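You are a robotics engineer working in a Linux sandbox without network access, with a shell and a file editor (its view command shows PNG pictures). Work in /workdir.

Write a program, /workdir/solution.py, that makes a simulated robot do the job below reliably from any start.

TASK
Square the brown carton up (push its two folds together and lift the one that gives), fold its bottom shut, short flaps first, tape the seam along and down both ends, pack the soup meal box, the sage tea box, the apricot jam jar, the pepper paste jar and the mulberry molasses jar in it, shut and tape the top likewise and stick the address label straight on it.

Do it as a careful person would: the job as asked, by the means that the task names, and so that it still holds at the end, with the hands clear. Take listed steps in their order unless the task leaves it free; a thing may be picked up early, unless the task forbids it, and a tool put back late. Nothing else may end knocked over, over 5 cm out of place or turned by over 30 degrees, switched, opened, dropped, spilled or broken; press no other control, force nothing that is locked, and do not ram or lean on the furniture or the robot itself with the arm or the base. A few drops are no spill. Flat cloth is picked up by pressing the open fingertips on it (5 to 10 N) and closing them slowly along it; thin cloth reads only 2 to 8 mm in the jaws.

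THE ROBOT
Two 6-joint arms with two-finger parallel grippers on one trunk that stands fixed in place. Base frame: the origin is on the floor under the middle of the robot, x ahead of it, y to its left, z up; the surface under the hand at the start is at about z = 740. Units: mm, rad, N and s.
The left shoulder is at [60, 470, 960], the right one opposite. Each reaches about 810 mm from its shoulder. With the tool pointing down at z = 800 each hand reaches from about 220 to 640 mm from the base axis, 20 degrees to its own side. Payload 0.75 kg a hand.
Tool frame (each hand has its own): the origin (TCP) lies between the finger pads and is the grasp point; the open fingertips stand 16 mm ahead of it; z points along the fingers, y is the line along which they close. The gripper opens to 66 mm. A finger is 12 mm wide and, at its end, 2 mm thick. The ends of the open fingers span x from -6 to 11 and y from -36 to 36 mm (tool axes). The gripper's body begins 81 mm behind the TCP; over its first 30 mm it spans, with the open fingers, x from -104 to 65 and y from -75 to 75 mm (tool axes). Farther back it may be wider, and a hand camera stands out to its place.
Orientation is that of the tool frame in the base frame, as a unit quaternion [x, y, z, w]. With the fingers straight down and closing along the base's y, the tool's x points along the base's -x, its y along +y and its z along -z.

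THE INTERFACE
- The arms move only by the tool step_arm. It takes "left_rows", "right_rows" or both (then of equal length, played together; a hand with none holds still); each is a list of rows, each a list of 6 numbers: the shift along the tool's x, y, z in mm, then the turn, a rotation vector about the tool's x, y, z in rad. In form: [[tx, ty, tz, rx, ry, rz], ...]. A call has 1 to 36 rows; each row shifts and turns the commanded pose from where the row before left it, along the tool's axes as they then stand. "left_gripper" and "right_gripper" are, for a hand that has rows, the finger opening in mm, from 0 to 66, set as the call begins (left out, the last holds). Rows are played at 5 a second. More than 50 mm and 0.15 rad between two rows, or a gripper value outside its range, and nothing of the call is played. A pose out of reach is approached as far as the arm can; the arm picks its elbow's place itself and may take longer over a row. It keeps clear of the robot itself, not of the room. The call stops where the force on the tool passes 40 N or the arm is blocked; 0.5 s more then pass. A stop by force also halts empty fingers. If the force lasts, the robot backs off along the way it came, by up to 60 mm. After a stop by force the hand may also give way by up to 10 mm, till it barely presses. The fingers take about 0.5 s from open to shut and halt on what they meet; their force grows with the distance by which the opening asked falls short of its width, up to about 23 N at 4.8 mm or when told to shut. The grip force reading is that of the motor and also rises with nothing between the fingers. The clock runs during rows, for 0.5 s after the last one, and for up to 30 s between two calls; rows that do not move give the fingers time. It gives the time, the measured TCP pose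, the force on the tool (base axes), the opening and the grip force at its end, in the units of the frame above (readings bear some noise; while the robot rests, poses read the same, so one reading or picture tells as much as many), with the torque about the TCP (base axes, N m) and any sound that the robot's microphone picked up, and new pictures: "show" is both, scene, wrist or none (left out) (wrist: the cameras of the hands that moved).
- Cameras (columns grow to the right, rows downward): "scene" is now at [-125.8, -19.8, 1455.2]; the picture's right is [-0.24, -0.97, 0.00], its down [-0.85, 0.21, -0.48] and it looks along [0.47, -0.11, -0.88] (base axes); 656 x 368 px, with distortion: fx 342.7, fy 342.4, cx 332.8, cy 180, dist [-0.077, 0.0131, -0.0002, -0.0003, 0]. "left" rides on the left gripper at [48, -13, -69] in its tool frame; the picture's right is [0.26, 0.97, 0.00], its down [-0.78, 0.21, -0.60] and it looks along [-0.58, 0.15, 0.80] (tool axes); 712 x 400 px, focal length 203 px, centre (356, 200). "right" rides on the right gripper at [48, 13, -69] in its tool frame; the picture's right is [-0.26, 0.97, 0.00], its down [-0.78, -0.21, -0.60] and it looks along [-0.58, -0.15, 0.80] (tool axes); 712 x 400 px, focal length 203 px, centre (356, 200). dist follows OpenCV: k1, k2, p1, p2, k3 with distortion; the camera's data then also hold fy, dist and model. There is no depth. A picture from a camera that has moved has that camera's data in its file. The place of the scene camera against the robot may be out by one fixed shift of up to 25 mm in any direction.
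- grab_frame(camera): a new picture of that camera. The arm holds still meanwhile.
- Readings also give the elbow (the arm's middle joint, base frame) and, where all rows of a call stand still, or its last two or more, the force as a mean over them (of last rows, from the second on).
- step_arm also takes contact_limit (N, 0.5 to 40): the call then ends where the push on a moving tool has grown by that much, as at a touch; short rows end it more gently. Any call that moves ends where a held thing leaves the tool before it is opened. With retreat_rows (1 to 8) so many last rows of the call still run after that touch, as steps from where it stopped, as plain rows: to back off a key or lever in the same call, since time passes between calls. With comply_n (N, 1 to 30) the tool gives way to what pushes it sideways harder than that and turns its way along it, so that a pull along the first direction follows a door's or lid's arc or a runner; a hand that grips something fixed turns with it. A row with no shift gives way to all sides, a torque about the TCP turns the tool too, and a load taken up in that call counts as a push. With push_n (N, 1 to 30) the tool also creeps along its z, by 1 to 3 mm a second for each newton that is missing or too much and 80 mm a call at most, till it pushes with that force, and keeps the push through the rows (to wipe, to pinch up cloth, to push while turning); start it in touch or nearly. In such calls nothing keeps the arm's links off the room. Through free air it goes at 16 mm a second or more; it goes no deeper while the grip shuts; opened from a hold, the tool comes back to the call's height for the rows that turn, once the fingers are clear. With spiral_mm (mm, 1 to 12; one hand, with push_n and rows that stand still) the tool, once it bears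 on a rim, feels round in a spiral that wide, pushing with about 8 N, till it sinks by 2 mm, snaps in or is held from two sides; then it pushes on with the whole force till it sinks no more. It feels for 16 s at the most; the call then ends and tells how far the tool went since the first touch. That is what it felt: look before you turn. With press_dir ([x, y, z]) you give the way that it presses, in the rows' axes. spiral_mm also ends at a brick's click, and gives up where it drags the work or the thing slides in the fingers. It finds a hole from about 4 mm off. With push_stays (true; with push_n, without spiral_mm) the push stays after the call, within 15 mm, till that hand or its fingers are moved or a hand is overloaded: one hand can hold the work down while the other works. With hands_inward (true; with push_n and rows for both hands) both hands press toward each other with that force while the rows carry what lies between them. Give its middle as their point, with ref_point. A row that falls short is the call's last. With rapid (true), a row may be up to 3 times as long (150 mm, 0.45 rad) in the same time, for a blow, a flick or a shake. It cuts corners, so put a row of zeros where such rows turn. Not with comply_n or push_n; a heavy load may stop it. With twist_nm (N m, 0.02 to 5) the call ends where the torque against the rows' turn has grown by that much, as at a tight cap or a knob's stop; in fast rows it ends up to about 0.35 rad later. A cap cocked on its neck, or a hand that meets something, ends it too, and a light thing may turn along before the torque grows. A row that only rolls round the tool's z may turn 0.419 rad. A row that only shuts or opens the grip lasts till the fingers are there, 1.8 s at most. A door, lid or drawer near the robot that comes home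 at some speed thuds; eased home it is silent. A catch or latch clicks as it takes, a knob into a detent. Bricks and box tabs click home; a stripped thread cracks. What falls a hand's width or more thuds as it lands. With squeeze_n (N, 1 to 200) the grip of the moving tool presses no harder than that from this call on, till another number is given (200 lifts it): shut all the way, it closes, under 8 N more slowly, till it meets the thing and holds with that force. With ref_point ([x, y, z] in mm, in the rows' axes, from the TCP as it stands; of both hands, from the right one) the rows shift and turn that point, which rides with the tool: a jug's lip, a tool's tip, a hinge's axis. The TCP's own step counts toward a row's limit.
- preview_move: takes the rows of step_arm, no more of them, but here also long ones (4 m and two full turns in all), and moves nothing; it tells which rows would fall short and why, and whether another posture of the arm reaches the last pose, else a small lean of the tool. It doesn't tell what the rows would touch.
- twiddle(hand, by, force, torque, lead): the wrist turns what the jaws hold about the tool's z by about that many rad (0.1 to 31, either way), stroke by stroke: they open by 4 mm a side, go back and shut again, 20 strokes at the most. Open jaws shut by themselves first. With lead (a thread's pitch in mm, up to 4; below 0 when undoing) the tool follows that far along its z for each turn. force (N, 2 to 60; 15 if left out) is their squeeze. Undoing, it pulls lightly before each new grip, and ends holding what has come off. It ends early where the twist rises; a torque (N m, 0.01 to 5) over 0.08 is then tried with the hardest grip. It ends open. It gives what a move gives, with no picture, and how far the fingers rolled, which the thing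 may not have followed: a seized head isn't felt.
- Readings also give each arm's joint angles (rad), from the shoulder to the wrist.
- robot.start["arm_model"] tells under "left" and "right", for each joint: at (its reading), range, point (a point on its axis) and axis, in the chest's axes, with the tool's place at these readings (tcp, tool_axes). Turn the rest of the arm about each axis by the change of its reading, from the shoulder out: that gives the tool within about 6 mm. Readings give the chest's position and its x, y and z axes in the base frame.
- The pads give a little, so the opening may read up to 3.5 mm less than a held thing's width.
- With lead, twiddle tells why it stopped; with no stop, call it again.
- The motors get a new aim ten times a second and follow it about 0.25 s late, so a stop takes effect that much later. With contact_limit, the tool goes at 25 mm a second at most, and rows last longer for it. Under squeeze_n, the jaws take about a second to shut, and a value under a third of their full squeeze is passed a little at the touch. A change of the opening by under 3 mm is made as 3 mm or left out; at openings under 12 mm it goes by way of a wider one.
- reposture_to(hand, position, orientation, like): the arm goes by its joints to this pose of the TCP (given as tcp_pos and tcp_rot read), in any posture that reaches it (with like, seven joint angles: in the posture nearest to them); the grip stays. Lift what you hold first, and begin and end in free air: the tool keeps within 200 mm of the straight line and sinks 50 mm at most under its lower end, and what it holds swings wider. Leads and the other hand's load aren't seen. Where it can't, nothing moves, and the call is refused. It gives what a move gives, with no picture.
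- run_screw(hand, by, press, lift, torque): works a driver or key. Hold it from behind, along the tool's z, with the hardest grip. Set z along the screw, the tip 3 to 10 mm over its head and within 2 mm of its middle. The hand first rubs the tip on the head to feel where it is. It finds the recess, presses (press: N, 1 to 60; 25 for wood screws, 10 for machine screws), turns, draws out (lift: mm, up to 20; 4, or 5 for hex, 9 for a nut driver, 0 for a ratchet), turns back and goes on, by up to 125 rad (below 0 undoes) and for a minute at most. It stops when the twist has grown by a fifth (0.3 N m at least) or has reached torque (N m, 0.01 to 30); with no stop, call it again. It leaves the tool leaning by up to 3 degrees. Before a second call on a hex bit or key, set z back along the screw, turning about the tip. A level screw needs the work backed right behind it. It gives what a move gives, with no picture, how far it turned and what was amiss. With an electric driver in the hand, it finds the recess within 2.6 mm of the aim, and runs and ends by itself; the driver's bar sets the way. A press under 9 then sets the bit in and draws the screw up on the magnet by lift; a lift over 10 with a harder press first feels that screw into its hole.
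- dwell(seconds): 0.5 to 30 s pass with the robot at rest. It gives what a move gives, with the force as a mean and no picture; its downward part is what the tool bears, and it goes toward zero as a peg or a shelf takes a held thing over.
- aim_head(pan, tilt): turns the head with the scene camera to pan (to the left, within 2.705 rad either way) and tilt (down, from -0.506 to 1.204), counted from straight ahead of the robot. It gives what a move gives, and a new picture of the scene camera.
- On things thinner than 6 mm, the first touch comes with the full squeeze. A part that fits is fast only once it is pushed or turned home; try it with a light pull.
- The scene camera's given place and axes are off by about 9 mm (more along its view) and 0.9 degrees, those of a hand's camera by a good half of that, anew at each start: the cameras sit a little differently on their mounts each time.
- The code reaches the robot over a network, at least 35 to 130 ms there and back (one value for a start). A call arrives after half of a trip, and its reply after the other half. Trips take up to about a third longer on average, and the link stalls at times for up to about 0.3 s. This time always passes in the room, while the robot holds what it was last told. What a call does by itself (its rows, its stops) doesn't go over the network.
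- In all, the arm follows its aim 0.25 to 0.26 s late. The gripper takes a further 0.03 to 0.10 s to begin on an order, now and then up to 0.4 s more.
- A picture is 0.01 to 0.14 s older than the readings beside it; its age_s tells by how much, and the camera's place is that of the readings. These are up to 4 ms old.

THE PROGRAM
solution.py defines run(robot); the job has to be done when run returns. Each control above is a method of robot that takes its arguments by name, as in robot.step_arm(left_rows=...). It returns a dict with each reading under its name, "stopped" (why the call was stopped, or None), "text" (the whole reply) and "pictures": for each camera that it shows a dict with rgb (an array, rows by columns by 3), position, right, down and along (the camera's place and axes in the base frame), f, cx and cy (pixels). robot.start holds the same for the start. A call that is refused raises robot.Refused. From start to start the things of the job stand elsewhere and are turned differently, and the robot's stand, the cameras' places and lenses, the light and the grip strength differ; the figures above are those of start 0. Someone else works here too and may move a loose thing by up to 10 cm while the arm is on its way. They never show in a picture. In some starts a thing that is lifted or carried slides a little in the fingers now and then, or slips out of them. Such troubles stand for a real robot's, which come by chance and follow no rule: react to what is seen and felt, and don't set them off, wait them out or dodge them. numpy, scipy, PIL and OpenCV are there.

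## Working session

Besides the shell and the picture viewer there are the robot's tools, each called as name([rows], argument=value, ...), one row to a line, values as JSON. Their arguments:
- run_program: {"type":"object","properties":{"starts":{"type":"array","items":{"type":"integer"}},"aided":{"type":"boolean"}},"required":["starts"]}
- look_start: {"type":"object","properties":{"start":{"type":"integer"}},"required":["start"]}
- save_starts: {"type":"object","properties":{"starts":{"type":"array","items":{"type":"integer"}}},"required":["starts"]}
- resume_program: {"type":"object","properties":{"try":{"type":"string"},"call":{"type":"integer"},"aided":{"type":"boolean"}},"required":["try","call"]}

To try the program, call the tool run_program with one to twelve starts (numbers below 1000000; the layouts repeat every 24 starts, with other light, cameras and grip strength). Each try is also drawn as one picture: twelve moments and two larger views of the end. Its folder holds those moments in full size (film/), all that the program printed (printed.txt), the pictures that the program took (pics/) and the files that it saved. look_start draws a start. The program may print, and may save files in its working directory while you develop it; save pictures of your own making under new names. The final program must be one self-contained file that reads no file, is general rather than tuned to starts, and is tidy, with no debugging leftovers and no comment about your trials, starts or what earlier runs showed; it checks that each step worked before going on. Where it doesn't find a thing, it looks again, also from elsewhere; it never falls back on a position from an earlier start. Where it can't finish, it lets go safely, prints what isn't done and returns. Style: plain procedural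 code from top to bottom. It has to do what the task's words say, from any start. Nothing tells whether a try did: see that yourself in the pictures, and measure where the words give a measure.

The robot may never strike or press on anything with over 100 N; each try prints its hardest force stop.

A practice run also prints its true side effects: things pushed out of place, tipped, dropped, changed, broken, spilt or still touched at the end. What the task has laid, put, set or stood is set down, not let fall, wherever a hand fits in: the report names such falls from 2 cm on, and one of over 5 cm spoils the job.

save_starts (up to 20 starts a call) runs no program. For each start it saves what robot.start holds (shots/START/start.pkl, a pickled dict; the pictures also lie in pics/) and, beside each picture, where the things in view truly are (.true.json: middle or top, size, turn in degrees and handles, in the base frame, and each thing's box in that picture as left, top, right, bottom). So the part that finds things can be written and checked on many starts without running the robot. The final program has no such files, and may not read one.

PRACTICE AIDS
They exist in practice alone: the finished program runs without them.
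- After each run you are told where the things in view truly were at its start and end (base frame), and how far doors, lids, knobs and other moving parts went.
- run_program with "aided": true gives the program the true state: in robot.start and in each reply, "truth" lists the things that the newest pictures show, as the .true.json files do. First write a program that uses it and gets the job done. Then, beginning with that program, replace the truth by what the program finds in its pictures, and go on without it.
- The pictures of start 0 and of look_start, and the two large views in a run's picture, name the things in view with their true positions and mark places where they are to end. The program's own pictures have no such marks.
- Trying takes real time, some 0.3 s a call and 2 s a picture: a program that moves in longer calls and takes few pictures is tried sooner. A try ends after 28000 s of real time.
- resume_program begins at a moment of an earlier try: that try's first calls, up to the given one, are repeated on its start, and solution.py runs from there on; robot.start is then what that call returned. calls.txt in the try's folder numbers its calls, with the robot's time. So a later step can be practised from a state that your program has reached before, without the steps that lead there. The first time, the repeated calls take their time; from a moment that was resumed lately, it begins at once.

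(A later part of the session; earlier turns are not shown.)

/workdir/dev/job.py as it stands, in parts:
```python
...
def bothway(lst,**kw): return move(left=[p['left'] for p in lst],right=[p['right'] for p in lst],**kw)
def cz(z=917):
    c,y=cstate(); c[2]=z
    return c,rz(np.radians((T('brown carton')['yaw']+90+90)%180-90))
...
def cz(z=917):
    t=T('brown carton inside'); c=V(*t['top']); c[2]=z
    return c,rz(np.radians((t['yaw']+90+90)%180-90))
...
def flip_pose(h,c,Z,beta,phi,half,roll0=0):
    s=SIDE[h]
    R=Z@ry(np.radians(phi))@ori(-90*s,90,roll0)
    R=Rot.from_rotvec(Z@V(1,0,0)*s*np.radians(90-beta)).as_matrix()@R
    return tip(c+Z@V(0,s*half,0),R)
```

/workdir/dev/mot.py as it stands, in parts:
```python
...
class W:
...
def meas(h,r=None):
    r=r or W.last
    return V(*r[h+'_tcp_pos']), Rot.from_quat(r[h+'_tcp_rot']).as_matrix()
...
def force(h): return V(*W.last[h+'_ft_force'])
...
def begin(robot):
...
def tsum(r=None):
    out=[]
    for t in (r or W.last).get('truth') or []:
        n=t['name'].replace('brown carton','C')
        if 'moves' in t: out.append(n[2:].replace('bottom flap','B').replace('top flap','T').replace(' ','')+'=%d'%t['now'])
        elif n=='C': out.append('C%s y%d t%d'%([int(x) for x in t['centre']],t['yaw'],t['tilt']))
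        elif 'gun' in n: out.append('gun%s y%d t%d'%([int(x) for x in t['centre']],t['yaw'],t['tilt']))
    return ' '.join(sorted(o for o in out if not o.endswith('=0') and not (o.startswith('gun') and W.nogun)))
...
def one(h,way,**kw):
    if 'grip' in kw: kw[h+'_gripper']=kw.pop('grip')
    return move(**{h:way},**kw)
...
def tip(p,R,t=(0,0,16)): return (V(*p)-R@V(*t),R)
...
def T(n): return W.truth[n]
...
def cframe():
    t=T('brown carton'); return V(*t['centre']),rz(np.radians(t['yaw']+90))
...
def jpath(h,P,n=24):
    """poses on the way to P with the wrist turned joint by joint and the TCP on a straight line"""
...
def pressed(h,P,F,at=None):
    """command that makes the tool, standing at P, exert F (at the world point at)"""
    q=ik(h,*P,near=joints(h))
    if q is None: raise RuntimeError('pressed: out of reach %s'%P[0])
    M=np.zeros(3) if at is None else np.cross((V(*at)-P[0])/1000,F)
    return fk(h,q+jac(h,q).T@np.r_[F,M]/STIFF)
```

resume_program(try="062_start0", call=168, aided=true)

```text
start 0: the program crashed; ended at 441 s after 17 calls; force stops 0; side effects: none; picture: runs/064_start0/film.png
truly, at the start (base frame, mm): brown carton middle [395.0, -225.0, 742.0], turned -90.0 degrees; soup meal box middle [424.0, 32.0, 754.0], turned -46.0 degrees; brown carton inside top [350.0, -225.0, 818.0], turned -90.0 degrees; sage tea box middle [385.0, 181.0, 753.0], turned 118.0 degrees; apricot jam jar middle [268.0, 204.0, 770.0], turned 156.0 degrees; pepper paste jar middle [531.0, 94.0, 770.0], turned 77.0 degrees; mulberry molasses jar middle [290.0, 120.0, 770.0], turned -90.0 degrees; address label middle [520.0, -15.0, 815.0], turned -90.0 degrees; brown carton left bottom flap middle [310.0, -190.0, 748.0],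 turned to 0.0 degrees (shut 90.0, open 0.0); brown carton left wall middle [395.0, -190.0, 748.0], turned to 2.0 degrees (shut 90.0, open 0.0); brown carton front bottom flap middle [306.0, -225.0, 742.0], turned to 0.0 degrees (shut 90.0, open 0.0); brown carton left top flap middle [480.0, -190.0, 748.0], turned to 0.0 degrees (shut 90.0, open 0.0); brown carton front top flap middle [484.0, -225.0, 742.0], turned to 0.0 degrees (shut 90.0, open 0.0); label feeder middle [546.0, -15.0, 777.0], turned -90.0 degrees; brown carton back bottom flap middle [306.0, -375.0, 751.0], turned to 0.0 degrees (shut 90.0, open 0.0); brown carton back wall middle [395.0, -375.0, 751.0], turned to 178.0 degrees (shut 90.0, open 0.0)
truly, at the end (base frame, mm): brown carton middle [253.0, -166.0, 866.0], turned -106.0 degrees; soup meal box middle [447.0, 15.0, 754.0], turned -43.0 degrees; brown carton inside top [327.0, -187.0, 911.0], turned -106.0 degrees; sage tea box middle [385.0, 181.0, 753.0], turned 118.0 degrees; apricot jam jar middle [268.0, 204.0, 770.0], turned 156.0 degrees; pepper paste jar middle [531.0, 94.0, 770.0], turned 77.0 degrees; mulberry molasses jar middle [291.0, 307.0, 770.0], turned -91.0 degrees; address label middle [520.0, -15.0, 815.0], turned -90.0 degrees; brown carton right wall middle [295.0, -297.0, 866.0], turned to 87.4 degrees (shut 90.0, open 0.0); brown carton left wall middle [356.0, -82.0, 866.0], turned to 87.4 degrees (shut 90.0, open 0.0); brown carton left top flap middle [357.0, -82.0, 782.0], turned to -1.1 degrees (shut 90.0, open 0.0); brown carton right bottom flap middle [307.0, -261.0, 913.0], turned to 89.8 degrees (shut 90.0, open 0.0); brown carton right top flap middle [295.0, -297.0, 782.0], turned to 0.6 degrees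 (shut 90.0, open 0.0); brown carton left bottom flap middle [344.0, -118.0, 913.0], turned to 89.8 degrees (shut 90.0, open 0.0); brown carton front bottom flap middle [290.0, -176.0, 917.0], turned to 90.1 degrees (shut 90.0, open 0.0); brown carton back bottom flap middle [362.0, -203.0, 918.0], turned to 89.2 degrees (shut 90.0, open 0.0)
truly, parts that move: brown carton left bottom flap turns from 90 (shut) to 0 (open) degrees: 0 at the start, 0 to 89.9 on the way, 89.8 at the end; brown carton left wall turns from 90 (shut) to 0 (open) degrees: 2 at the start, 2 to 87.5 on the way, 87.4 at the end; brown carton front bottom flap turns from 90 (shut) to 0 (open) degrees: 0 at the start, 0 to 90.2 on the way, 90.1 at the end; brown carton left top flap turns from 90 (shut) to 0 (open) degrees: 0 at the start, -1.1 to 0 on the way, -1.1 at the end; brown carton front top flap turns from 90 (shut) to 0 (open) degrees: 0 at the start, 0 to 0 on the way, 0 at the end; brown carton back bottom flap turns from 90 (shut) to 0 (open) degrees: 0 at the start, 0 to 89.4 on the way, 89.2 at the end; brown carton back wall turns from 90 (shut) to 0 (open) degrees: 178 at the start, 92.5 to 178 on the way, 92.5 at the end; brown carton right bottom flap turns from 90 (shut) to 0 (open) degrees: 89.9 at the start, 89.8 to 89.9 on the way, 89.8 at the end
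resumed from /workdir/runs/062_start0/st/0106.pkl
111 50 tips [[1.0, 115.0, 2.0], [-0.0, -117.0, -2.0]] wall z 0.0 [[-4.0, 14.0, 0.0], [-4.0, -14.0, -1.0]]
112 lift tips [[-2.0, 115.0, 22.0], [-3.0, -116.0, 30.0]] wall z 1.0 [[-1.0, 11.0, -5.0], [-1.0, -9.0, -5.0]]
#114 snap scene C[251, -164, 867] y-106 t90 backB=89 frontB=90 leftB=89 leftT=-1 leftwall=87 rightB=89 rightwall=87
114 wait tips [[-1.0, 115.0, 23.0], [-2.0, -116.0, 30.0]] wall z 1.0 [[-0.0, 12.0, -3.0], [-0.0, -10.0, -4.0]]
118 70 tips [[5.0, 117.0, 3.0], [2.0, -116.0, -1.0]] wall z 0.0 [[-5.0, 15.0, 2.0], [-3.0, -13.0, 3.0]]
119 lift tips [[4.0, 118.0, 23.0], [3.0, -116.0, 34.0]] wall z 2.0 [[3.0, 10.0, -4.0], [2.0, -10.0, -4.0]]
#121 snap scene C[252, -164, 868] y-106 t90 backB=89 frontB=90 leftB=89 leftT=-1 leftwall=87 rightB=89 rightwall=87
121 wait tips [[4.0, 118.0, 24.0], [3.0, -116.0, 35.0]] wall z 2.0 [[4.0, 10.0, -4.0], [1.0, -10.0, -4.0]]
Traceback (most recent call last):
  File "solution.py", line 12, in run
    bothway([P(0,b,0,0,135)],step=6)
    ~~~~~~~^^^^^^^^^^^^^^^^^^^^^^^^^
  File "/workdir/dev/job.py", line 62, in bothway
    def bothway(lst,**kw): return move(left=[p['left'] for p in lst],right=[p['right'] for p in lst],**kw)
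                                  ~~~~^^^^^^^^^^^^^^^^^^^^^^^^^^^^^^^^^^^^^^^^^^^^^^^^^^^^^^^^^^^^^^^^^^^^
  File "/workdir/dev/mot.py", line 59, in move
    if worst<0.02: raise RuntimeError('reach %s %.2f %s'%(h,worst,[None if (q:=ik(h,*P)) is None else q.round(2).tolist() for P in path[h][::max(1,len(path[h])//4)]]))
                   ^^^^^^^^^^^^^^^^^^^^^^^^^^^^^^^^^^^^^^^^^^^^^^^^^^^^^^^^^^^^^^^^^^^^^^^^^^^^^^^^^^^^^^^^^^^^^^^^^^^^^^^^^^^^^^^^^^^^^^^^^^^^^^^^^^^^^^^^^^^^^^^^^^^^
RuntimeError: reach right -0.09 [[-0.22, 0.26, 2.76, 1.61, 1.22, -3.02], [-0.26, 0.39, 2.75, 1.61, 1.33, 3.14], [-0.28, 0.52, 2.73, 1.6, 1.43, 3.04], [-0.29, 0.64, 2.69, 1.58, 1.54, 2.95]]
```

```bash
cd /workdir; cat > solution.py <<'E'
import sys; sys.path.insert(0,'/workdir/dev')
from job import *
def run(robot):
    begin(robot); W.verbose=False
    h='right'; sg=-1
    for pitch,roll,w in ((0,0,66),(10,0,66),(20,0,66),(45,0,66),(45,0,0),(45,90,0),(20,90,40),(45,90,66),(20,180,66),(0,0,0)):
        c,Z=cz(919); R=Z@ori(90 if roll!=180 else 20,pitch,roll if roll!=90 else -90)
        o=V(-35 if w<10 else 0,0,0)
        P=lambda d,z,F: pressed(h,tip(c+Z@(o+V(0,d,z)),R),V(0,0,-F))
        one(h,jpath(h,P(0,70,0)),grip=w)
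        one(h,[P(0,12,0),P(0,5,12)],step=8)
        p0=meas(h)[0]; f=force(h)
        one(h,P(sg*30,5,12),step=5); d=meas(h)[0]-p0
        one(h,P(sg*30,70,0),step=10,show='scene')
        print(pitch,roll,w,'z',round(p0[2]+R[2,2]*16-919),'F',f.round(),'hand',(Z.T@d).round(),'carton',(Z.T@(cz(919)[0]-c)).round()); sg=-sg
E
python3 dry.py 062 106 | tail -15
```

```text
  File "/workdir/solution.py", line 11, in run
RuntimeError: reach right -0.07 [[0.68, -0.31, 2.3, 0.77, 0.6, -2.7], [0.68, -0.27, 2.35, 0.87, 0.55, -2.81], [0.68, -0.23, 2.39, 0.99, 0.49, -2.95], [0.68, -0.18, 2.43, 1.1, 0.46, -3.08]]
```

```bash
cd /workdir; sed -i 's/(45,90,0),(20,90,40),(45,90,66),(20,180,66),(0,0,0)/(45,90,0),(20,90,40),(45,90,66),(20,180,66),(0,0,0)/; s/Z@ori(90 if roll!=180 else 20,pitch,roll if roll!=90 else -90)/Z@ori(90,pitch,roll)/' solution.py; python3 dry.py 062 106 | tail -15
```

```text
dry run ok
```

resume_program(try="062_start0", call=168, aided=true)

```text
start 0: the program ran to its end; ended at 520 s after 40 calls; force stops 1, the hardest at 44 N; side effects: none; picture: runs/065_start0/film.png
truly, at the start (base frame, mm): brown carton middle [395.0, -225.0, 742.0], turned -90.0 degrees; soup meal box middle [424.0, 32.0, 754.0], turned -46.0 degrees; brown carton inside top [350.0, -225.0, 818.0], turned -90.0 degrees; sage tea box middle [385.0, 181.0, 753.0], turned 118.0 degrees; apricot jam jar middle [268.0, 204.0, 770.0], turned 156.0 degrees; pepper paste jar middle [531.0, 94.0, 770.0], turned 77.0 degrees; mulberry molasses jar middle [290.0, 120.0, 770.0], turned -90.0 degrees; address label middle [520.0, -15.0, 815.0], turned -90.0 degrees; brown carton left bottom flap middle [310.0, -190.0, 748.0], turned to 0.0 degrees (shut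 90.0, open 0.0); brown carton left wall middle [395.0, -190.0, 748.0], turned to 2.0 degrees (shut 90.0, open 0.0); brown carton front bottom flap middle [306.0, -225.0, 742.0], turned to 0.0 degrees (shut 90.0, open 0.0); brown carton left top flap middle [480.0, -190.0, 748.0], turned to 0.0 degrees (shut 90.0, open 0.0); brown carton front top flap middle [484.0, -225.0, 742.0], turned to 0.0 degrees (shut 90.0, open 0.0); label feeder middle [546.0, -15.0, 777.0], turned -90.0 degrees; brown carton back bottom flap middle [306.0, -375.0, 751.0], turned to 0.0 degrees (shut 90.0, open 0.0); brown carton back wall middle [395.0, -375.0, 751.0], turned to 178.0 degrees (shut 90.0, open 0.0)
truly, at the end (base frame, mm): brown carton middle [262.0, -198.0, 866.0], turned -130.0 degrees; soup meal box middle [447.0, 15.0, 754.0], turned -43.0 degrees; brown carton inside top [321.0, -247.0, 911.0], turned -130.0 degrees; sage tea box middle [385.0, 181.0, 753.0], turned 118.0 degrees; apricot jam jar middle [268.0, 204.0, 770.0], turned 156.0 degrees; pepper paste jar middle [531.0, 94.0, 770.0], turned 77.0 degrees; mulberry molasses jar middle [291.0, 307.0, 770.0], turned -91.0 degrees; address label middle [520.0, -15.0, 815.0], turned -90.0 degrees; brown carton front bottom flap middle [291.0, -223.0, 918.0], turned to 89.3 degrees (shut 90.0, open 0.0); brown carton back bottom flap middle [346.0, -277.0, 917.0], turned to 89.7 degrees (shut 90.0, open 0.0); brown carton left bottom flap middle [365.0, -192.0, 913.0], turned to 89.7 degrees (shut 90.0, open 0.0); brown carton right bottom flap middle [273.0, -307.0, 913.0], turned to 89.7 degrees (shut 90.0, open 0.0); brown carton left wall middle [390.0, -164.0, 866.0], turned to 87.4 degrees (shut 90.0, open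 0.0); brown carton back wall middle [376.0, -301.0, 866.0], turned to 92.6 degrees (shut 90.0, open 0.0); brown carton right wall middle [247.0, -336.0, 866.0], turned to 87.4 degrees (shut 90.0, open 0.0); brown carton front top flap middle [261.0, -198.0, 778.0], turned to -1.4 degrees (shut 90.0, open 0.0)
truly, parts that move: brown carton left bottom flap turns from 90 (shut) to 0 (open) degrees: 0 at the start, 0 to 89.9 on the way, 89.7 at the end; brown carton left wall turns from 90 (shut) to 0 (open) degrees: 2 at the start, 2 to 87.5 on the way, 87.4 at the end; brown carton front bottom flap turns from 90 (shut) to 0 (open) degrees: 0 at the start, 0 to 90.2 on the way, 89.3 at the end; brown carton left top flap turns from 90 (shut) to 0 (open) degrees: 0 at the start, -1.1 to 0 on the way, -1.1 at the end; brown carton front top flap turns from 90 (shut) to 0 (open) degrees: 0 at the start, -3.8 to 2 on the way, -1.4 at the end; brown carton back bottom flap turns from 90 (shut) to 0 (open) degrees: 0 at the start, 0 to 89.8 on the way, 89.7 at the end; brown carton back wall turns from 90 (shut) to 0 (open) degrees: 178 at the start, 92.5 to 178 on the way, 92.6 at the end; brown carton right wall turns from 90 (shut) to 0 (open) degrees: 87.5 at the start, 87.4 to 87.5 on the way, 87.4 at the end
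resumed from /workdir/runs/062_start0/st/0106.pkl
0 0 66 z 0 F [-1. -2. 14.] hand [ -2. -21.   0.] carton [ -2. -31.   0.]
10 0 66 z 1 F [-2. -2. 16.] hand [ 7. 22. -0.] carton [ 5. 22.  0.]
20 0 66 z 2 F [-1. -2. 18.] hand [ -1. -22.   0.] carton [ -4. -32.   0.]
45 0 66 z 7 F [-2. -8. 24.] hand [ 3. 24.  0.] carton [-2. 23.  0.]
45 0 0 z 6 F [-3. -6. 18.] hand [ -3. -23.   0.] carton [ -7. -33.   0.]
45 90 0 z 1 F [-3.  1. 14.] hand [ 3. 26. -0.] carton [ 1. 25.  0.]
20 90 40 z 7 F [-3. -4. 23.] hand [ -4. -21.   0.] carton [  0. -21.   0.]
45 90 66 z 23 F [-5. -6. 36.] hand [1. 2. 1.] carton [ 1. 22.  0.]
20 180 66 z 0 F [-2. -1. 12.] hand [  0. -23.   0.] carton [ 14. -60.   0.]
0 0 0 z 1 F [-0.  1. 11.] hand [ 1. 24.  0.] carton [ 1. 24.  0.]
```

```bash
cd /workdir; cat > solution.py <<'E'
import sys; sys.path.insert(0,'/workdir/dev')
from job import *
def run(robot):
    begin(robot); W.verbose=False
    def P(dz,b,F,half=113.5): return {h:pressed(h,flip_pose(h,c+V(0,0,dz)+Z@V(x,0,0),Z,b,0,half,0),Z@V(0,-SIDE[h]*F,0)) for h in SIDE}
    def rep(s):
        t=T('brown carton'); print(W.n,s,'tips',[(Z.T@(meas(h)[0]+meas(h)[1][:,2]*16-c)).round().tolist() for h in SIDE],'wall z',t['centre'][2]-866,t['tilt'],[(Z.T@force(h)).round().tolist() for h in SIDE])
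    c,Z=cz(862); x=0
    for h in SIDE: one(h,jpath(h,P(150,50,0,190)[h]),grip=66)
    for x,z,w,F in ((0,835,0,12),(50,862,0,12),(0,845,66,5),(0,845,66,25)):
        c,Z=cz(z)
        bothway([P(0,60,0,145)],step=20,left_gripper=w,right_gripper=w)
        bothway([P(0,60,0),P(0,60,F)],step=5,show='scene'); rep((x,z,w,F))
        bothway([P(35,60,F)],step=3,show='scene'); rep('lift')
        bothway([P(0,60,F)],step=6)
        bothway([P(0,60,0),P(0,60,0,145)],step=6,show='scene')
E
python3 dry.py 062 106 | tail -15
```

```text
dry run ok
```

resume_program(try="062_start0", call=168, aided=true)

```text
start 0: the program ran to its end; ended at 463 s after 22 calls; force stops 0; side effects: none; picture: runs/066_start0/film.png
truly, at the start (base frame, mm): brown carton middle [395.0, -225.0, 742.0], turned -90.0 degrees; soup meal box middle [424.0, 32.0, 754.0], turned -46.0 degrees; brown carton inside top [350.0, -225.0, 818.0], turned -90.0 degrees; sage tea box middle [385.0, 181.0, 753.0], turned 118.0 degrees; apricot jam jar middle [268.0, 204.0, 770.0], turned 156.0 degrees; pepper paste jar middle [531.0, 94.0, 770.0], turned 77.0 degrees; mulberry molasses jar middle [290.0, 120.0, 770.0], turned -90.0 degrees; address label middle [520.0, -15.0, 815.0], turned -90.0 degrees; brown carton left bottom flap middle [310.0, -190.0, 748.0], turned to 0.0 degrees (shut 90.0, open 0.0); brown carton left wall middle [395.0, -190.0, 748.0], turned to 2.0 degrees (shut 90.0, open 0.0); brown carton front bottom flap middle [306.0, -225.0, 742.0], turned to 0.0 degrees (shut 90.0, open 0.0); brown carton left top flap middle [480.0, -190.0, 748.0], turned to 0.0 degrees (shut 90.0, open 0.0); brown carton front top flap middle [484.0, -225.0, 742.0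], turned to 0.0 degrees (shut 90.0, open 0.0); label feeder middle [546.0, -15.0, 777.0], turned -90.0 degrees; brown carton back bottom flap middle [306.0, -375.0, 751.0], turned to 0.0 degrees (shut 90.0, open 0.0); brown carton back wall middle [395.0, -375.0, 751.0], turned to 178.0 degrees (shut 90.0, open 0.0)
truly, at the end (base frame, mm): brown carton middle [254.0, -179.0, 866.0], turned -97.0 degrees; soup meal box middle [447.0, 15.0, 754.0], turned -43.0 degrees; brown carton inside top [330.0, -188.0, 911.0], turned -97.0 degrees; sage tea box middle [385.0, 181.0, 753.0], turned 118.0 degrees; apricot jam jar middle [268.0, 204.0, 770.0], turned 156.0 degrees; pepper paste jar middle [531.0, 94.0, 770.0], turned 77.0 degrees; mulberry molasses jar middle [291.0, 307.0, 770.0], turned -91.0 degrees; address label middle [520.0, -15.0, 815.0], turned -90.0 degrees; brown carton right wall middle [316.0, -303.0, 866.0], turned to 87.4 degrees (shut 90.0, open 0.0); brown carton left wall middle [344.0, -81.0, 866.0], turned to 87.4 degrees (shut 90.0, open 0.0); brown carton left top flap middle [344.0, -80.0, 782.0], turned to -1.1 degrees (shut 90.0, open 0.0); brown carton right top flap middle [316.0, -302.0, 782.0], turned to 0.6 degrees (shut 90.0, open 0.0); brown carton right bottom flap middle [322.0, -265.0, 913.0], turned to 89.7 degrees (shut 90.0, open 0.0); brown carton left bottom flap middle [337.0, -118.0, 913.0], turned to 89.7 degrees (shut 90.0, open 0.0); brown carton front bottom flap middle [292.0, -184.0, 917.0], turned to 90.0 degrees (shut 90.0, open 0.0); brown carton back bottom flap middle [368.0, -200.0, 918.0], turned to 89.1 degrees (shut 90.0, open 0.0)
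truly, parts that move: brown carton left bottom flap turns from 90 (shut) to 0 (open) degrees: 0 at the start, 0 to 89.9 on the way, 89.7 at the end; brown carton left wall turns from 90 (shut) to 0 (open) degrees: 2 at the start, 2 to 87.5 on the way, 87.4 at the end; brown carton front bottom flap turns from 90 (shut) to 0 (open) degrees: 0 at the start, 0 to 90.2 on the way, 90 at the end; brown carton left top flap turns from 90 (shut) to 0 (open) degrees: 0 at the start, -1.1 to 0 on the way, -1.1 at the end; brown carton front top flap turns from 90 (shut) to 0 (open) degrees: 0 at the start, -0.1 to 0 on the way, -0.1 at the end; brown carton back bottom flap turns from 90 (shut) to 0 (open) degrees: 0 at the start, 0 to 89.4 on the way, 89.1 at the end; brown carton back wall turns from 90 (shut) to 0 (open) degrees: 178 at the start, 92.5 to 178 on the way, 92.6 at the end; brown carton right wall turns from 90 (shut) to 0 (open) degrees: 87.5 at the start, 87.4 to 87.5 on the way, 87.4 at the end
resumed from /workdir/runs/062_start0/st/0106.pkl
110 (0, 835, 0, 12) tips [[2.0, 116.0, 2.0], [1.0, -116.0, -1.0]] wall z 0.0 90 [[-6.0, 16.0, 2.0], [-2.0, -13.0, -1.0]]
111 lift tips [[-0.0, 116.0, 21.0], [1.0, -116.0, 31.0]] wall z 2.0 90 [[3.0, 11.0, -5.0], [2.0, -12.0, -5.0]]
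115 (50, 862, 0, 12) tips [[53.0, 116.0, 2.0], [51.0, -116.0, -2.0]] wall z 0.0 90 [[-0.0, 13.0, 2.0], [-0.0, -14.0, 1.0]]
116 lift tips [[50.0, 117.0, 18.0], [50.0, -115.0, 29.0]] wall z 2.0 90 [[1.0, 11.0, -4.0], [-1.0, -11.0, -5.0]]
120 (0, 845, 66, 5) tips [[5.0, 118.0, 2.0], [4.0, -116.0, -2.0]] wall z 0.0 90 [[-6.0, 12.0, 3.0], [-1.0, -7.0, 2.0]]
121 lift tips [[3.0, 117.0, 19.0], [1.0, -116.0, 29.0]] wall z 0.0 90 [[-1.0, 7.0, -4.0], [1.0, -6.0, -4.0]]
125 (0, 845, 66, 25) tips [[9.0, 117.0, 2.0], [2.0, -116.0, -4.0]] wall z 0.0 90 [[-7.0, 32.0, 2.0], [-4.0, -26.0, 1.0]]
126 lift tips [[8.0, 118.0, 20.0], [-0.0, -115.0, 28.0]] wall z 3.0 90 [[3.0, 23.0, -5.0], [-2.0, -24.0, -4.0]]
```

```bash
cd /workdir; cat > solution.py <<'E'
import sys; sys.path.insert(0,'/workdir/dev')
from job import *
def run(robot):
    begin(robot); W.verbose=False
    h='right'; sg=-1
    one('left',(V(330,250,1050),ori(0,0)))
    for name,o in (('left wall',(0,35)),('back wall',(0,-120)),('left flap',(-88,35)),('back flap',(-88,-120))):
        c,Z=cframe(); c[2]=752; R=Z@ori(90,15)
        P=lambda d,z,F: pressed(h,tip(c+Z@V(o[0],o[1]+d,z),R),V(0,0,-F))
        one(h,jpath(h,P(0,70,0)),grip=0)
        one(h,[P(0,12,0),P(0,2,12)],step=8)
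        p0=meas(h)[0]; f=force(h)
        one(h,P(sg*30,2,12),step=5); d=meas(h)[0]-p0
        one(h,P(sg*30,90,0),step=10,show='scene')
        print(name,'z',round(p0[2]+R[2,2]*16-740),'F',f.round(),'hand',(Z.T@d).round(),'carton',(Z.T@(cframe()[0]-c)).round()); sg=-sg
E
```

```text
(no output)
```

run_program(starts=[0], aided=true)

```text
start 0: the program ran to its end; ended at 52 s after 17 calls; force stops 0; side effects: none; picture: runs/067_start0/film.png
truly, at the start (base frame, mm): brown carton middle [395.0, -225.0, 742.0], turned -90.0 degrees; soup meal box middle [424.0, 32.0, 754.0], turned -46.0 degrees; brown carton inside top [350.0, -225.0, 818.0], turned -90.0 degrees; sage tea box middle [385.0, 181.0, 753.0], turned 118.0 degrees; apricot jam jar middle [268.0, 204.0, 770.0], turned 156.0 degrees; pepper paste jar middle [531.0, 94.0, 770.0], turned 77.0 degrees; mulberry molasses jar middle [290.0, 120.0, 770.0], turned -90.0 degrees; address label middle [520.0, -15.0, 815.0], turned -90.0 degrees; brown carton left bottom flap middle [310.0, -190.0, 748.0], turned to 0.0 degrees (shut 90.0, open 0.0); brown carton left wall middle [395.0, -190.0, 748.0], turned to 2.0 degrees (shut 90.0, open 0.0); brown carton front bottom flap middle [306.0, -225.0, 742.0], turned to 0.0 degrees (shut 90.0, open 0.0); brown carton left top flap middle [480.0, -190.0, 748.0], turned to 0.0 degrees (shut 90.0, open 0.0); brown carton front top flap middle [484.0, -225.0, 742.0], turned to 0.0 degrees (shut 90.0, open 0.0); label feeder middle [546.0, -15.0, 777.0], turned -90.0 degrees; brown carton back bottom flap middle [306.0, -375.0, 751.0], turned to 0.0 degrees (shut 90.0, open 0.0); brown carton back wall middle [395.0, -375.0, 751.0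], turned to 178.0 degrees (shut 90.0, open 0.0)
truly, at the end (base frame, mm): brown carton middle [420.0, -258.0, 742.0], turned -107.0 degrees; soup meal box middle [424.0, 32.0, 754.0], turned -46.0 degrees; brown carton inside top [377.0, -245.0, 818.0], turned -107.0 degrees; sage tea box middle [385.0, 181.0, 753.0], turned 118.0 degrees; apricot jam jar middle [268.0, 204.0, 770.0], turned 156.0 degrees; pepper paste jar middle [531.0, 94.0, 770.0], turned 77.0 degrees; mulberry molasses jar middle [290.0, 120.0, 770.0], turned -90.0 degrees; address label middle [520.0, -15.0, 815.0], turned -90.0 degrees; brown carton back bottom flap middle [291.0, -375.0, 751.0], turned to 0.4 degrees (shut 90.0, open 0.0); brown carton back wall middle [376.0, -401.0, 751.0], turned to 178.0 degrees (shut 90.0, open 0.0); brown carton front bottom flap middle [335.0, -232.0, 742.0], turned to 0.0 degrees (shut 90.0, open 0.0); brown carton left bottom flap middle [349.0, -199.0, 748.0], turned to 0.3 degrees (shut 90.0, open 0.0); brown carton left wall middle [430.0, -224.0, 748.0], turned to 2.0 degrees (shut 90.0, open 0.0); brown carton back top flap middle [461.0, -427.0, 751.0], turned to 0.0 degrees (shut 90.0, open 0.0); brown carton front top flap middle [505.0, -284.0, 742.0], turned to 0.1 degrees (shut 90.0, open 0.0); brown carton left top flap middle [511.0, -249.0, 748.0], turned to 0.0 degrees (shut 90.0, open 0.0)
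truly, parts that move: brown carton left bottom flap turns from 90 (shut) to 0 (open) degrees: 0 at the start, 0 to 0.4 on the way, 0.3 at the end; brown carton left wall turns from 90 (shut) to 0 (open) degrees: 2 at the start, 2 to 2 on the way, 2 at the end; brown carton front bottom flap turns from 90 (shut) to 0 (open) degrees: 0 at the start, 0 to 0.1 on the way, 0 at the end; brown carton left top flap turns from 90 (shut) to 0 (open) degrees: 0 at the start, 0 to 0 on the way, 0 at the end; brown carton front top flap turns from 90 (shut) to 0 (open) degrees: 0 at the start, 0 to 0.1 on the way, 0.1 at the end; brown carton back bottom flap turns from 90 (shut) to 0 (open) degrees: 0 at the start, 0 to 0.4 on the way, 0.4 at the end; brown carton back wall turns from 90 (shut) to 0 (open) degrees: 178 at the start, 178 to 178 on the way, 178 at the end; brown carton back top flap turns from 90 (shut) to 0 (open) degrees: 0 at the start, 0 to 0 on the way, 0 at the end
left wall z 12 F [-3. -1. 10.] hand [ -1. -19.   0.] carton [ -2. -24. -10.]
back wall z 14 F [-2.  1. 16.] hand [ 3. 14.  0.] carton [  2.  23. -10.]
left flap z 12 F [ 0. -1. 10.] hand [ -1. -24.   0.] carton [ -2. -26. -10.]
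back flap z 14 F [-1. -2. 13.] hand [-3. 24.  0.] carton [ 28.  -6. -10.]
```

```bash
cd /workdir; cat > solution.py <<'E'
import sys; sys.path.insert(0,'/workdir/dev')
from job import *
def run(robot):
    begin(robot); W.verbose=False
    def P(d,b,F,half=113.5): return {h:pressed(h,flip_pose(h,c+Z@V(*d),Z,b,0,half,0),Z@V(0,-SIDE[h]*F,0)) for h in SIDE}
    def rep(s):
        t=T('brown carton'); print(W.n,s,'tips',[(Z.T@(meas(h)[0]+meas(h)[1][:,2]*16-c)).round().tolist() for h in SIDE],'wall',Z.T@(V(*t['centre'])-c),t['tilt'],[(Z.T@force(h)).round().tolist() for h in SIDE],tsum().split('t90')[-1])
    c,Z=cz(862)
    for h in SIDE: one(h,jpath(h,P((0,0,150),50,0,190)[h]),grip=66)
    O=(0,0,0)
    bothway([P(O,60,0,145)],step=20)
    bothway([P(O,60,0),P(O,60,12)],step=5,show='scene'); rep('squeeze')
    bothway([P((30,0,0),60,12)],step=3,show='scene'); rep('sideways')
    bothway([P((30,0,0),60,0),P((30,0,0),60,0,145)],step=6,show='scene')
    c,Z=cz(803)
    bothway([P(O,50,0,145)],step=20)
    bothway([P(O,50,0),P(O,50,7)],step=5,show='scene'); rep('legs')
    bothway([P((0,0,40),50,7)],step=3,show='scene'); rep('lift')
    bothway([P(O,50,7),P(O,50,0),P(O,50,0,150),P((0,0,170),50,0,170)],step=8,show='scene')
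    c,Z=cz(875)
    def Q(dz,F,half=78.5): return {h:pressed(h,tip(c+Z@V(-SIDE[h]*half,0,dz),Z@ori(-45 if h=='left' else 135,45)),Z@V(SIDE[h]*F,0,0)) for h in SIDE}
    for h in SIDE: one(h,jpath(h,Q(110,0,110)[h]),grip=0)
    bothway([Q(0,0,110)],step=15)
    bothway([Q(0,0),Q(0,12)],step=5,show='scene'); rep('long')
    bothway([Q(35,12)],step=3,show='scene'); rep('lift')
E
python3 dry.py 062 106 | tail -15
```

```text
dry run ok
```

resume_program(try="062_start0", call=168, aided=true)

```text
start 0: the program ran to its end; ended at 460 s after 15 calls; force stops 2, the hardest at 40 N; side effects: pc carton is still touched; pc carton left is still touched; pc carton back top is still touched; picture: runs/068_start0/film.png
truly, at the start (base frame, mm): brown carton middle [395.0, -225.0, 742.0], turned -90.0 degrees; soup meal box middle [424.0, 32.0, 754.0], turned -46.0 degrees; brown carton inside top [350.0, -225.0, 818.0], turned -90.0 degrees; sage tea box middle [385.0, 181.0, 753.0], turned 118.0 degrees; apricot jam jar middle [268.0, 204.0, 770.0], turned 156.0 degrees; pepper paste jar middle [531.0, 94.0, 770.0], turned 77.0 degrees; mulberry molasses jar middle [290.0, 120.0, 770.0], turned -90.0 degrees; address label middle [520.0, -15.0, 815.0], turned -90.0 degrees; brown carton left bottom flap middle [310.0, -190.0, 748.0], turned to 0.0 degrees (shut 90.0, open 0.0); brown carton left wall middle [395.0, -190.0, 748.0], turned to 2.0 degrees (shut 90.0, open 0.0); brown carton front bottom flap middle [306.0, -225.0, 742.0], turned to 0.0 degrees (shut 90.0, open 0.0); brown carton left top flap middle [480.0, -190.0, 748.0], turned to 0.0 degrees (shut 90.0, open 0.0); brown carton front top flap middle [484.0, -225.0,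 742.0], turned to 0.0 degrees (shut 90.0, open 0.0); label feeder middle [546.0, -15.0, 777.0], turned -90.0 degrees; brown carton back bottom flap middle [306.0, -375.0, 751.0], turned to 0.0 degrees (shut 90.0, open 0.0); brown carton back wall middle [395.0, -375.0, 751.0], turned to 178.0 degrees (shut 90.0, open 0.0)
truly, at the end (base frame, mm): brown carton middle [199.0, -214.0, 817.0], turned -90.0 degrees; soup meal box middle [447.0, 15.0, 754.0], turned -43.0 degrees; brown carton inside top [198.0, -214.0, 905.0], turned -90.0 degrees; sage tea box middle [385.0, 181.0, 753.0], turned 118.0 degrees; apricot jam jar middle [268.0, 204.0, 770.0], turned 156.0 degrees; pepper paste jar middle [531.0, 94.0, 770.0], turned 77.0 degrees; mulberry molasses jar middle [291.0, 307.0, 770.0], turned -91.0 degrees; address label middle [520.0, -15.0, 815.0], turned -90.0 degrees; brown carton left bottom flap middle [196.0, -143.0, 905.0], turned to 89.7 degrees (shut 90.0, open 0.0); brown carton back top flap middle [350.0, -220.0, 902.0], turned to 5.6 degrees (shut 90.0, open 0.0); brown carton back wall middle [275.0, -220.0, 950.0], turned to 92.6 degrees (shut 90.0, open 0.0); brown carton front bottom flap middle [174.0, -214.0, 875.0], turned to 90.0 degrees (shut 90.0, open 0.0); brown carton back bottom flap middle [212.0, -220.0, 942.0], turned to 89.1 degrees (shut 90.0, open 0.0); brown carton left wall middle [237.0, -105.0, 883.0], turned to 87.4 degrees (shut 90.0, open 0.0); brown carton left top flap middle [311.0, -106.0, 840.0], turned to 1.3 degrees (shut 90.0, open 0.0); brown carton right bottom flap middle [197.0, -291.0, 908.0], turned to 89.7 degrees (shut 90.0, open 0.0)
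truly, parts that move: brown carton left bottom flap turns from 90 (shut) to 0 (open) degrees: 0 at the start, 0 to 89.9 on the way, 89.7 at the end; brown carton left wall turns from 90 (shut) to 0 (open) degrees: 2 at the start, 2 to 87.5 on the way, 87.4 at the end; brown carton front bottom flap turns from 90 (shut) to 0 (open) degrees: 0 at the start, 0 to 90.2 on the way, 90 at the end; brown carton left top flap turns from 90 (shut) to 0 (open) degrees: 0 at the start, -1.1 to 6.4 on the way, 1.3 at the end; brown carton front top flap turns from 90 (shut) to 0 (open) degrees: 0 at the start, -0.1 to 0.1 on the way, 0.1 at the end; brown carton back bottom flap turns from 90 (shut) to 0 (open) degrees: 0 at the start, 0 to 89.4 on the way, 89.1 at the end; brown carton back wall turns from 90 (shut) to 0 (open) degrees: 178 at the start, 92.5 to 178 on the way, 92.6 at the end; brown carton right wall turns from 90 (shut) to 0 (open) degrees: 87.5 at the start, 87.4 to 87.5 on the way, 87.4 at the end
resumed from /workdir/runs/062_start0/st/0106.pkl
110 squeeze tips [[2.0, 116.0, 2.0], [0.0, -116.0, -1.0]] wall [-76.6  -2.5   4. ] 90 [[-4.0, 14.0, 1.0], [-4.0, -11.0, 2.0]]  backB=89 backwall=92 frontB=90 leftB=89 leftT=-1 leftwall=87 rightB=89 rightwall=87
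111 sideways tips [[32.0, 117.0, 3.0], [29.0, -116.0, -3.0]] wall [-76.9  -1.6   4. ] 90 [[-10.0, 18.0, 1.0], [-5.0, -13.0, 2.0]]  backB=89 backwall=92 frontB=90 leftB=89 leftT=-1 leftwall=87 rightB=89 rightwall=87
114 legs tips [[3.0, 113.0, 6.0], [1.0, -115.0, -1.0]] wall [-86.3  -3.9  63. ] 86 [[-3.0, 7.0, 2.0], [-3.0, -5.0, 2.0]] C[241, -164, 866] y-105 t86 backwall=92 frontB=90 leftB=89 leftT=4 leftwall=87 rightB=89 rightwall=87
115 lift tips [[-11.0, 105.0, 28.0], [-2.0, -113.0, 37.0]] wall [-157.   -14.8   36. ] 39 [[-0.0, 3.0, -4.0], [-0.0, -3.0, -4.0]] C[170, -155, 839] y-100 t39 backT=1 backwall=92 leftB=89 leftT=6 leftwall=87 rightB=89 rightwall=87
120 long tips [[-70.0, 0.0, 1.0], [133.0, -0.0, 32.0]] wall [ -5. -37. -61.] 39 [[0.0, 1.0, 0.0], [1.0, 1.0, 1.0]] C[199, -213, 814] y-90 t39 backB=89 backT=2 backwall=92 frontB=90 leftB=89 leftT=1 leftwall=87 rightB=89
121 lift tips [[-23.0, 10.0, 23.0], [117.0, -1.0, 55.0]] wall [ -5. -38. -58.] 30 [[-0.0, 1.0, -4.0], [30.0, 3.0, 15.0]] C[199, -214, 817] y-90 t30 backB=89 backT=5 backwall=92 frontB=90 leftB=89 leftT=1 leftwall=87 rightB=89
```

```bash
cd /workdir; cat > solution.py <<'E'
import sys; sys.path.insert(0,'/workdir/dev')
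from job import *
def run(robot):
    begin(robot); W.verbose=False
    def P(d,b,F,half=113.5): return {h:pressed(h,flip_pose(h,c+Z@V(*d),Z,b,25,half,0),Z@V(0,-SIDE[h]*F,0)) for h in SIDE}
    def rep(s):
        t=T('brown carton'); print(W.n,s,'tips',[(Z.T@(meas(h)[0]+meas(h)[1][:,2]*16-c)).round().tolist() for h in SIDE],'wall',Z.T@(V(*t['centre'])-c),t['tilt'],[(Z.T@force(h)).round().tolist() for h in SIDE])
    c,Z=cz(875)
    for h in SIDE: one(h,jpath(h,P((0,0,150),50,0,190)[h]),grip=50)
    O=(0,0,0)
    for b,d in ((90,(20,0,0)),(80,(-20,0,0)),(90,(0,0,25))):
        c,Z=cz(875)
        bothway([P(O,b,0,145)],step=20)
        bothway([P(O,b,0),P(O,b,12)],step=5,show='scene'); rep(b)
        bothway([P(d,b,12)],step=3,show='scene'); rep(d)
        e=(d[0],0,0)
        bothway([P(e,b,12),P(e,b,0),P(e,b,0,145)],step=6,show='scene')
    bothway([P((0,0,150),50,0,190)],step=20)
    c,Z=cz(875)
    def Q(dz,F,half=78.5,u=0): return {h:pressed(h,tip(c+Z@V(-SIDE[h]*half,u,dz),Z@ori(-45 if h=='left' else 135,45)),Z@V(SIDE[h]*F,0,0)) for h in SIDE}
    for h in SIDE: one(h,jpath(h,Q(110,0,125)[h]),grip=0)
    bothway([Q(0,0,115)],step=15)
    bothway([Q(0,0),Q(0,12)],step=5,show='scene'); rep('long')
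    bothway([Q(25,12)],step=3,show='scene'); rep('lift')
E
python3 dry.py 062 106 | tail -15
```

```text
dry run ok
```

resume_program(try="062_start0", call=168, aided=true)

```text
start 0: the program ran to its end; ended at 465 s after 20 calls; force stops 0; side effects: pc carton is still touched; pc carton back is still touched; picture: runs/069_start0/film.png
truly, at the start (base frame, mm): brown carton middle [395.0, -225.0, 742.0], turned -90.0 degrees; soup meal box middle [424.0, 32.0, 754.0], turned -46.0 degrees; brown carton inside top [350.0, -225.0, 818.0], turned -90.0 degrees; sage tea box middle [385.0, 181.0, 753.0], turned 118.0 degrees; apricot jam jar middle [268.0, 204.0, 770.0], turned 156.0 degrees; pepper paste jar middle [531.0, 94.0, 770.0], turned 77.0 degrees; mulberry molasses jar middle [290.0, 120.0, 770.0], turned -90.0 degrees; address label middle [520.0, -15.0, 815.0], turned -90.0 degrees; brown carton left bottom flap middle [310.0, -190.0, 748.0], turned to 0.0 degrees (shut 90.0, open 0.0); brown carton left wall middle [395.0, -190.0, 748.0], turned to 2.0 degrees (shut 90.0, open 0.0); brown carton front bottom flap middle [306.0, -225.0, 742.0], turned to 0.0 degrees (shut 90.0, open 0.0); brown carton left top flap middle [480.0, -190.0, 748.0], turned to 0.0 degrees (shut 90.0, open 0.0); brown carton front top flap middle [484.0, -225.0, 742.0], turned to 0.0 degrees (shut 90.0, open 0.0); label feeder middle [546.0, -15.0, 777.0], turned -90.0 degrees; brown carton back bottom flap middle [306.0, -375.0, 751.0], turned to 0.0 degrees (shut 90.0, open 0.0); brown carton back wall middle [395.0, -375.0, 751.0], turned to 178.0 degrees (shut 90.0, open 0.0)
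truly, at the end (base frame, mm): brown carton middle [262.0, -167.0, 877.0], turned -110.0 degrees; soup meal box middle [447.0, 15.0, 754.0], turned -43.0 degrees; brown carton inside top [332.0, -192.0, 925.0], turned -110.0 degrees; sage tea box middle [385.0, 181.0, 753.0], turned 118.0 degrees; apricot jam jar middle [268.0, 204.0, 770.0], turned 156.0 degrees; pepper paste jar middle [531.0, 94.0, 770.0], turned 77.0 degrees; mulberry molasses jar middle [291.0, 307.0, 770.0], turned -91.0 degrees; address label middle [520.0, -15.0, 815.0], turned -90.0 degrees; brown carton back wall middle [404.0, -224.0, 884.0], turned to 92.5 degrees (shut 90.0, open 0.0); brown carton front bottom flap middle [295.0, -179.0, 929.0], turned to 90.1 degrees (shut 90.0, open 0.0); brown carton back bottom flap middle [366.0, -211.0, 933.0], turned to 89.2 degrees (shut 90.0, open 0.0); brown carton back top flap middle [408.0, -225.0, 795.0], turned to 0.7 degrees (shut 90.0, open 0.0); brown carton front top flap middle [266.0, -167.0, 788.0], turned to -0.3 degrees (shut 90.0, open 0.0); brown carton left bottom flap middle [354.0, -125.0, 928.0], turned to 89.7 degrees (shut 90.0, open 0.0); brown carton right bottom flap middle [307.0, -265.0, 927.0], turned to 89.7 degrees (shut 90.0, open 0.0); brown carton right wall middle [295.0, -301.0, 880.0], turned to 87.5 degrees (shut 90.0, open 0.0)
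truly, parts that move: brown carton left bottom flap turns from 90 (shut) to 0 (open) degrees: 0 at the start, 0 to 89.9 on the way, 89.7 at the end; brown carton left wall turns from 90 (shut) to 0 (open) degrees: 2 at the start, 2 to 87.5 on the way, 87.5 at the end; brown carton front bottom flap turns from 90 (shut) to 0 (open) degrees: 0 at the start, 0 to 90.2 on the way, 90.1 at the end; brown carton left top flap turns from 90 (shut) to 0 (open) degrees: 0 at the start, -1.1 to 0 on the way, -1.1 at the end; brown carton front top flap turns from 90 (shut) to 0 (open) degrees: 0 at the start, -0.3 to 0.4 on the way, -0.3 at the end; brown carton back bottom flap turns from 90 (shut) to 0 (open) degrees: 0 at the start, 0 to 89.4 on the way, 89.2 at the end; brown carton back wall turns from 90 (shut) to 0 (open) degrees: 178 at the start, 92.5 to 178 on the way, 92.5 at the end; brown carton right wall turns from 90 (shut) to 0 (open) degrees: 87.5 at the start, 87.5 to 87.5 on the way, 87.5 at the end
resumed from /workdir/runs/062_start0/st/0106.pkl
110 90 tips [[4.0, 119.0, 2.0], [6.0, -117.0, -0.0]] wall [-72.5  -2.3  -9. ] 90 [[-4.0, 18.0, 3.0], [-1.0, -17.0, 1.0]]
111 (20, 0, 0) tips [[23.0, 119.0, 3.0], [25.0, -117.0, -1.0]] wall [-52.6  -2.5  -9. ] 90 [[-12.0, 23.0, 5.0], [-1.0, -18.0, -3.0]]
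114 80 tips [[6.0, 122.0, 1.0], [5.0, -117.0, -1.0]] wall [-72.1  -0.1  -8. ] 90 [[-3.0, 18.0, 2.0], [-1.0, -18.0, -1.0]]
115 (-20, 0, 0) tips [[-6.0, 123.0, 1.0], [-14.0, -116.0, -1.0]] wall [-87.6   2.5  -9. ] 90 [[10.0, 9.0, -1.0], [4.0, -14.0, 0.0]]
118 90 tips [[3.0, 119.0, 2.0], [7.0, -118.0, -1.0]] wall [-73.   -2.9  -9. ] 90 [[-10.0, 20.0, 6.0], [0.0, -18.0, 2.0]]
119 (0, 0, 25) tips [[3.0, 119.0, 13.0], [11.0, -117.0, 23.0]] wall [-70.5  -4.2   8. ] 90 [[8.0, 11.0, -6.0], [4.0, -15.0, -7.0]]
125 long tips [[-78.0, 1.0, 1.0], [78.0, -5.0, -6.0]] wall [-78.7  -1.7  -8. ] 90 [[-13.0, 2.0, 0.0], [14.0, 0.0, 1.0]]
126 lift tips [[-80.0, 3.0, 10.0], [78.0, -6.0, 11.0]] wall [-78.4   0.5   2. ] 87 [[-13.0, 1.0, -3.0], [12.0, -0.0, -6.0]]
```

```bash
cd /workdir; cat > solution.py <<'E'
import sys; sys.path.insert(0,'/workdir/dev')
from job import *
def run(robot):
    begin(robot); W.verbose=False
    def P(d,b,F,half=113.5): return {h:pressed(h,flip_pose(h,c+Z@V(*d),Z,b,ph,half,0),Z@V(0,-SIDE[h]*F,0)) for h in SIDE}
    def rep(s):
        t=T('brown carton'); print(W.n,s,'tips',[(Z.T@(meas(h)[0]+meas(h)[1][:,2]*16-c)).round().tolist() for h in SIDE],'wall',Z.T@(V(*t['centre'])-c),t['tilt'])
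    c,Z=cz(875); ph=25
    for h in SIDE: one(h,jpath(h,P((0,0,150),50,0,190)[h]),grip=50)
    O=(0,0,0); sg=1
    for b,ph,w,z in ((60,0,25,880),(60,25,66,870),(70,25,66,870),(80,25,66,870),(90,25,66,870),(60,0,66,870)):
        c,Z=cz(z); d=(20*sg,0,0); sg=-sg
        bothway([P(O,b,0,145)],step=20,left_gripper=w,right_gripper=w)
        bothway([P(O,b,0),P(O,b,12)],step=5,show='scene'); rep((b,ph,w,z))
        bothway([P(d,b,12)],step=3,show='scene'); rep(d)
        bothway([P(d,b,0),P(d,b,0,145)],step=6)
E
python3 dry.py 062 106 | tail -15
```

```text
dry run ok
```

resume_program(try="062_start0", call=168, aided=true)

```text
start 0: the program ran to its end; ended at 471 s after 26 calls; force stops 0; side effects: none; picture: runs/070_start0/film.png
truly, at the start (base frame, mm): brown carton middle [395.0, -225.0, 742.0], turned -90.0 degrees; soup meal box middle [424.0, 32.0, 754.0], turned -46.0 degrees; brown carton inside top [350.0, -225.0, 818.0], turned -90.0 degrees; sage tea box middle [385.0, 181.0, 753.0], turned 118.0 degrees; apricot jam jar middle [268.0, 204.0, 770.0], turned 156.0 degrees; pepper paste jar middle [531.0, 94.0, 770.0], turned 77.0 degrees; mulberry molasses jar middle [290.0, 120.0, 770.0], turned -90.0 degrees; address label middle [520.0, -15.0, 815.0], turned -90.0 degrees; brown carton left bottom flap middle [310.0, -190.0, 748.0], turned to 0.0 degrees (shut 90.0, open 0.0); brown carton left wall middle [395.0, -190.0, 748.0], turned to 2.0 degrees (shut 90.0, open 0.0); brown carton front bottom flap middle [306.0, -225.0, 742.0], turned to 0.0 degrees (shut 90.0, open 0.0); brown carton left top flap middle [480.0, -190.0, 748.0], turned to 0.0 degrees (shut 90.0, open 0.0); brown carton front top flap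 middle [484.0, -225.0, 742.0], turned to 0.0 degrees (shut 90.0, open 0.0); label feeder middle [546.0, -15.0, 777.0], turned -90.0 degrees; brown carton back bottom flap middle [306.0, -375.0, 751.0], turned to 0.0 degrees (shut 90.0, open 0.0); brown carton back wall middle [395.0, -375.0, 751.0], turned to 178.0 degrees (shut 90.0, open 0.0)
truly, at the end (base frame, mm): brown carton middle [274.0, -179.0, 866.0], turned -103.0 degrees; soup meal box middle [447.0, 15.0, 754.0], turned -43.0 degrees; brown carton inside top [349.0, -196.0, 911.0], turned -103.0 degrees; sage tea box middle [385.0, 181.0, 753.0], turned 118.0 degrees; apricot jam jar middle [268.0, 204.0, 770.0], turned 156.0 degrees; pepper paste jar middle [531.0, 94.0, 770.0], turned 77.0 degrees; mulberry molasses jar middle [291.0, 307.0, 770.0], turned -91.0 degrees; address label middle [520.0, -15.0, 815.0], turned -90.0 degrees; brown carton left wall middle [374.0, -90.0, 866.0], turned to 87.5 degrees (shut 90.0, open 0.0); brown carton right wall middle [324.0, -308.0, 866.0], turned to 87.5 degrees (shut 90.0, open 0.0); brown carton right bottom flap middle [333.0, -271.0, 913.0], turned to 89.7 degrees (shut 90.0, open 0.0); brown carton left top flap middle [374.0, -90.0, 782.0], turned to -1.1 degrees (shut 90.0, open 0.0); brown carton left bottom flap middle [363.0, -127.0, 913.0], turned to 89.7 degrees (shut 90.0, open 0.0); brown carton right top flap middle [323.0, -308.0, 782.0], turned to 0.6 degrees (shut 90.0, open 0.0); brown carton front bottom flap middle [312.0, -188.0, 917.0], turned to 90.0 degrees (shut 90.0, open 0.0); brown carton back bottom flap middle [385.0, -211.0, 918.0], turned to 89.1 degrees (shut 90.0, open 0.0)
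truly, parts that move: brown carton left bottom flap turns from 90 (shut) to 0 (open) degrees: 0 at the start, 0 to 89.9 on the way, 89.7 at the end; brown carton left wall turns from 90 (shut) to 0 (open) degrees: 2 at the start, 2 to 87.5 on the way, 87.5 at the end; brown carton front bottom flap turns from 90 (shut) to 0 (open) degrees: 0 at the start, 0 to 90.2 on the way, 90 at the end; brown carton left top flap turns from 90 (shut) to 0 (open) degrees: 0 at the start, -1.1 to 0 on the way, -1.1 at the end; brown carton front top flap turns from 90 (shut) to 0 (open) degrees: 0 at the start, -0.6 to 0 on the way, -0.6 at the end; brown carton back bottom flap turns from 90 (shut) to 0 (open) degrees: 0 at the start, 0 to 89.4 on the way, 89.1 at the end; brown carton back wall turns from 90 (shut) to 0 (open) degrees: 178 at the start, 92.5 to 178 on the way, 92.5 at the end; brown carton right wall turns from 90 (shut) to 0 (open) degrees: 87.5 at the start, 87.4 to 87.5 on the way, 87.5 at the end
resumed from /workdir/runs/062_start0/st/0106.pkl
110 (60, 0, 25, 880) tips [[2.0, 116.0, 1.0], [-1.0, -116.0, -2.0]] wall [-76.6  -2.5 -14. ] 90
111 (20, 0, 0) tips [[21.0, 116.0, 2.0], [18.0, -117.0, -2.0]] wall [-76.3  -3.5 -14. ] 90
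114 (60, 25, 66, 870) tips [[10.0, 127.0, -1.0], [-1.0, -119.0, -4.0]] wall [-76.2   1.   -4. ] 90
115 (-20, 0, 0) tips [[-4.0, 130.0, -11.0], [-19.0, -116.0, -3.0]] wall [-79.    3.4  -2. ] 90
118 (70, 25, 66, 870) tips [[7.0, 125.0, -2.0], [1.0, -118.0, -3.0]] wall [-74.2  -1.2  -3. ] 90
119 (20, 0, 0) tips [[29.0, 127.0, -1.0], [16.0, -116.0, -2.0]] wall [-56.3   1.5  -3. ] 90
122 (80, 25, 66, 870) tips [[5.0, 122.0, 3.0], [4.0, -118.0, -1.0]] wall [-71.8  -0.2  -4. ] 90
123 (-20, 0, 0) tips [[-6.0, 123.0, 1.0], [-12.0, -117.0, -1.0]] wall [-85.6   1.8  -4. ] 90
126 (90, 25, 66, 870) tips [[3.0, 119.0, 4.0], [6.0, -117.0, -2.0]] wall [-72.8  -1.7  -4. ] 90
127 (20, 0, 0) tips [[23.0, 119.0, 4.0], [25.0, -117.0, -2.0]] wall [-53.1  -1.9  -4. ] 90
130 (60, 0, 66, 870) tips [[3.0, 117.0, 3.0], [2.0, -116.0, -3.0]] wall [-76.9  -1.6  -4. ] 90
131 (-20, 0, 0) tips [[-13.0, 118.0, -8.0], [-16.0, -115.0, -2.0]] wall [-76.9  -1.6  -3. ] 90
```

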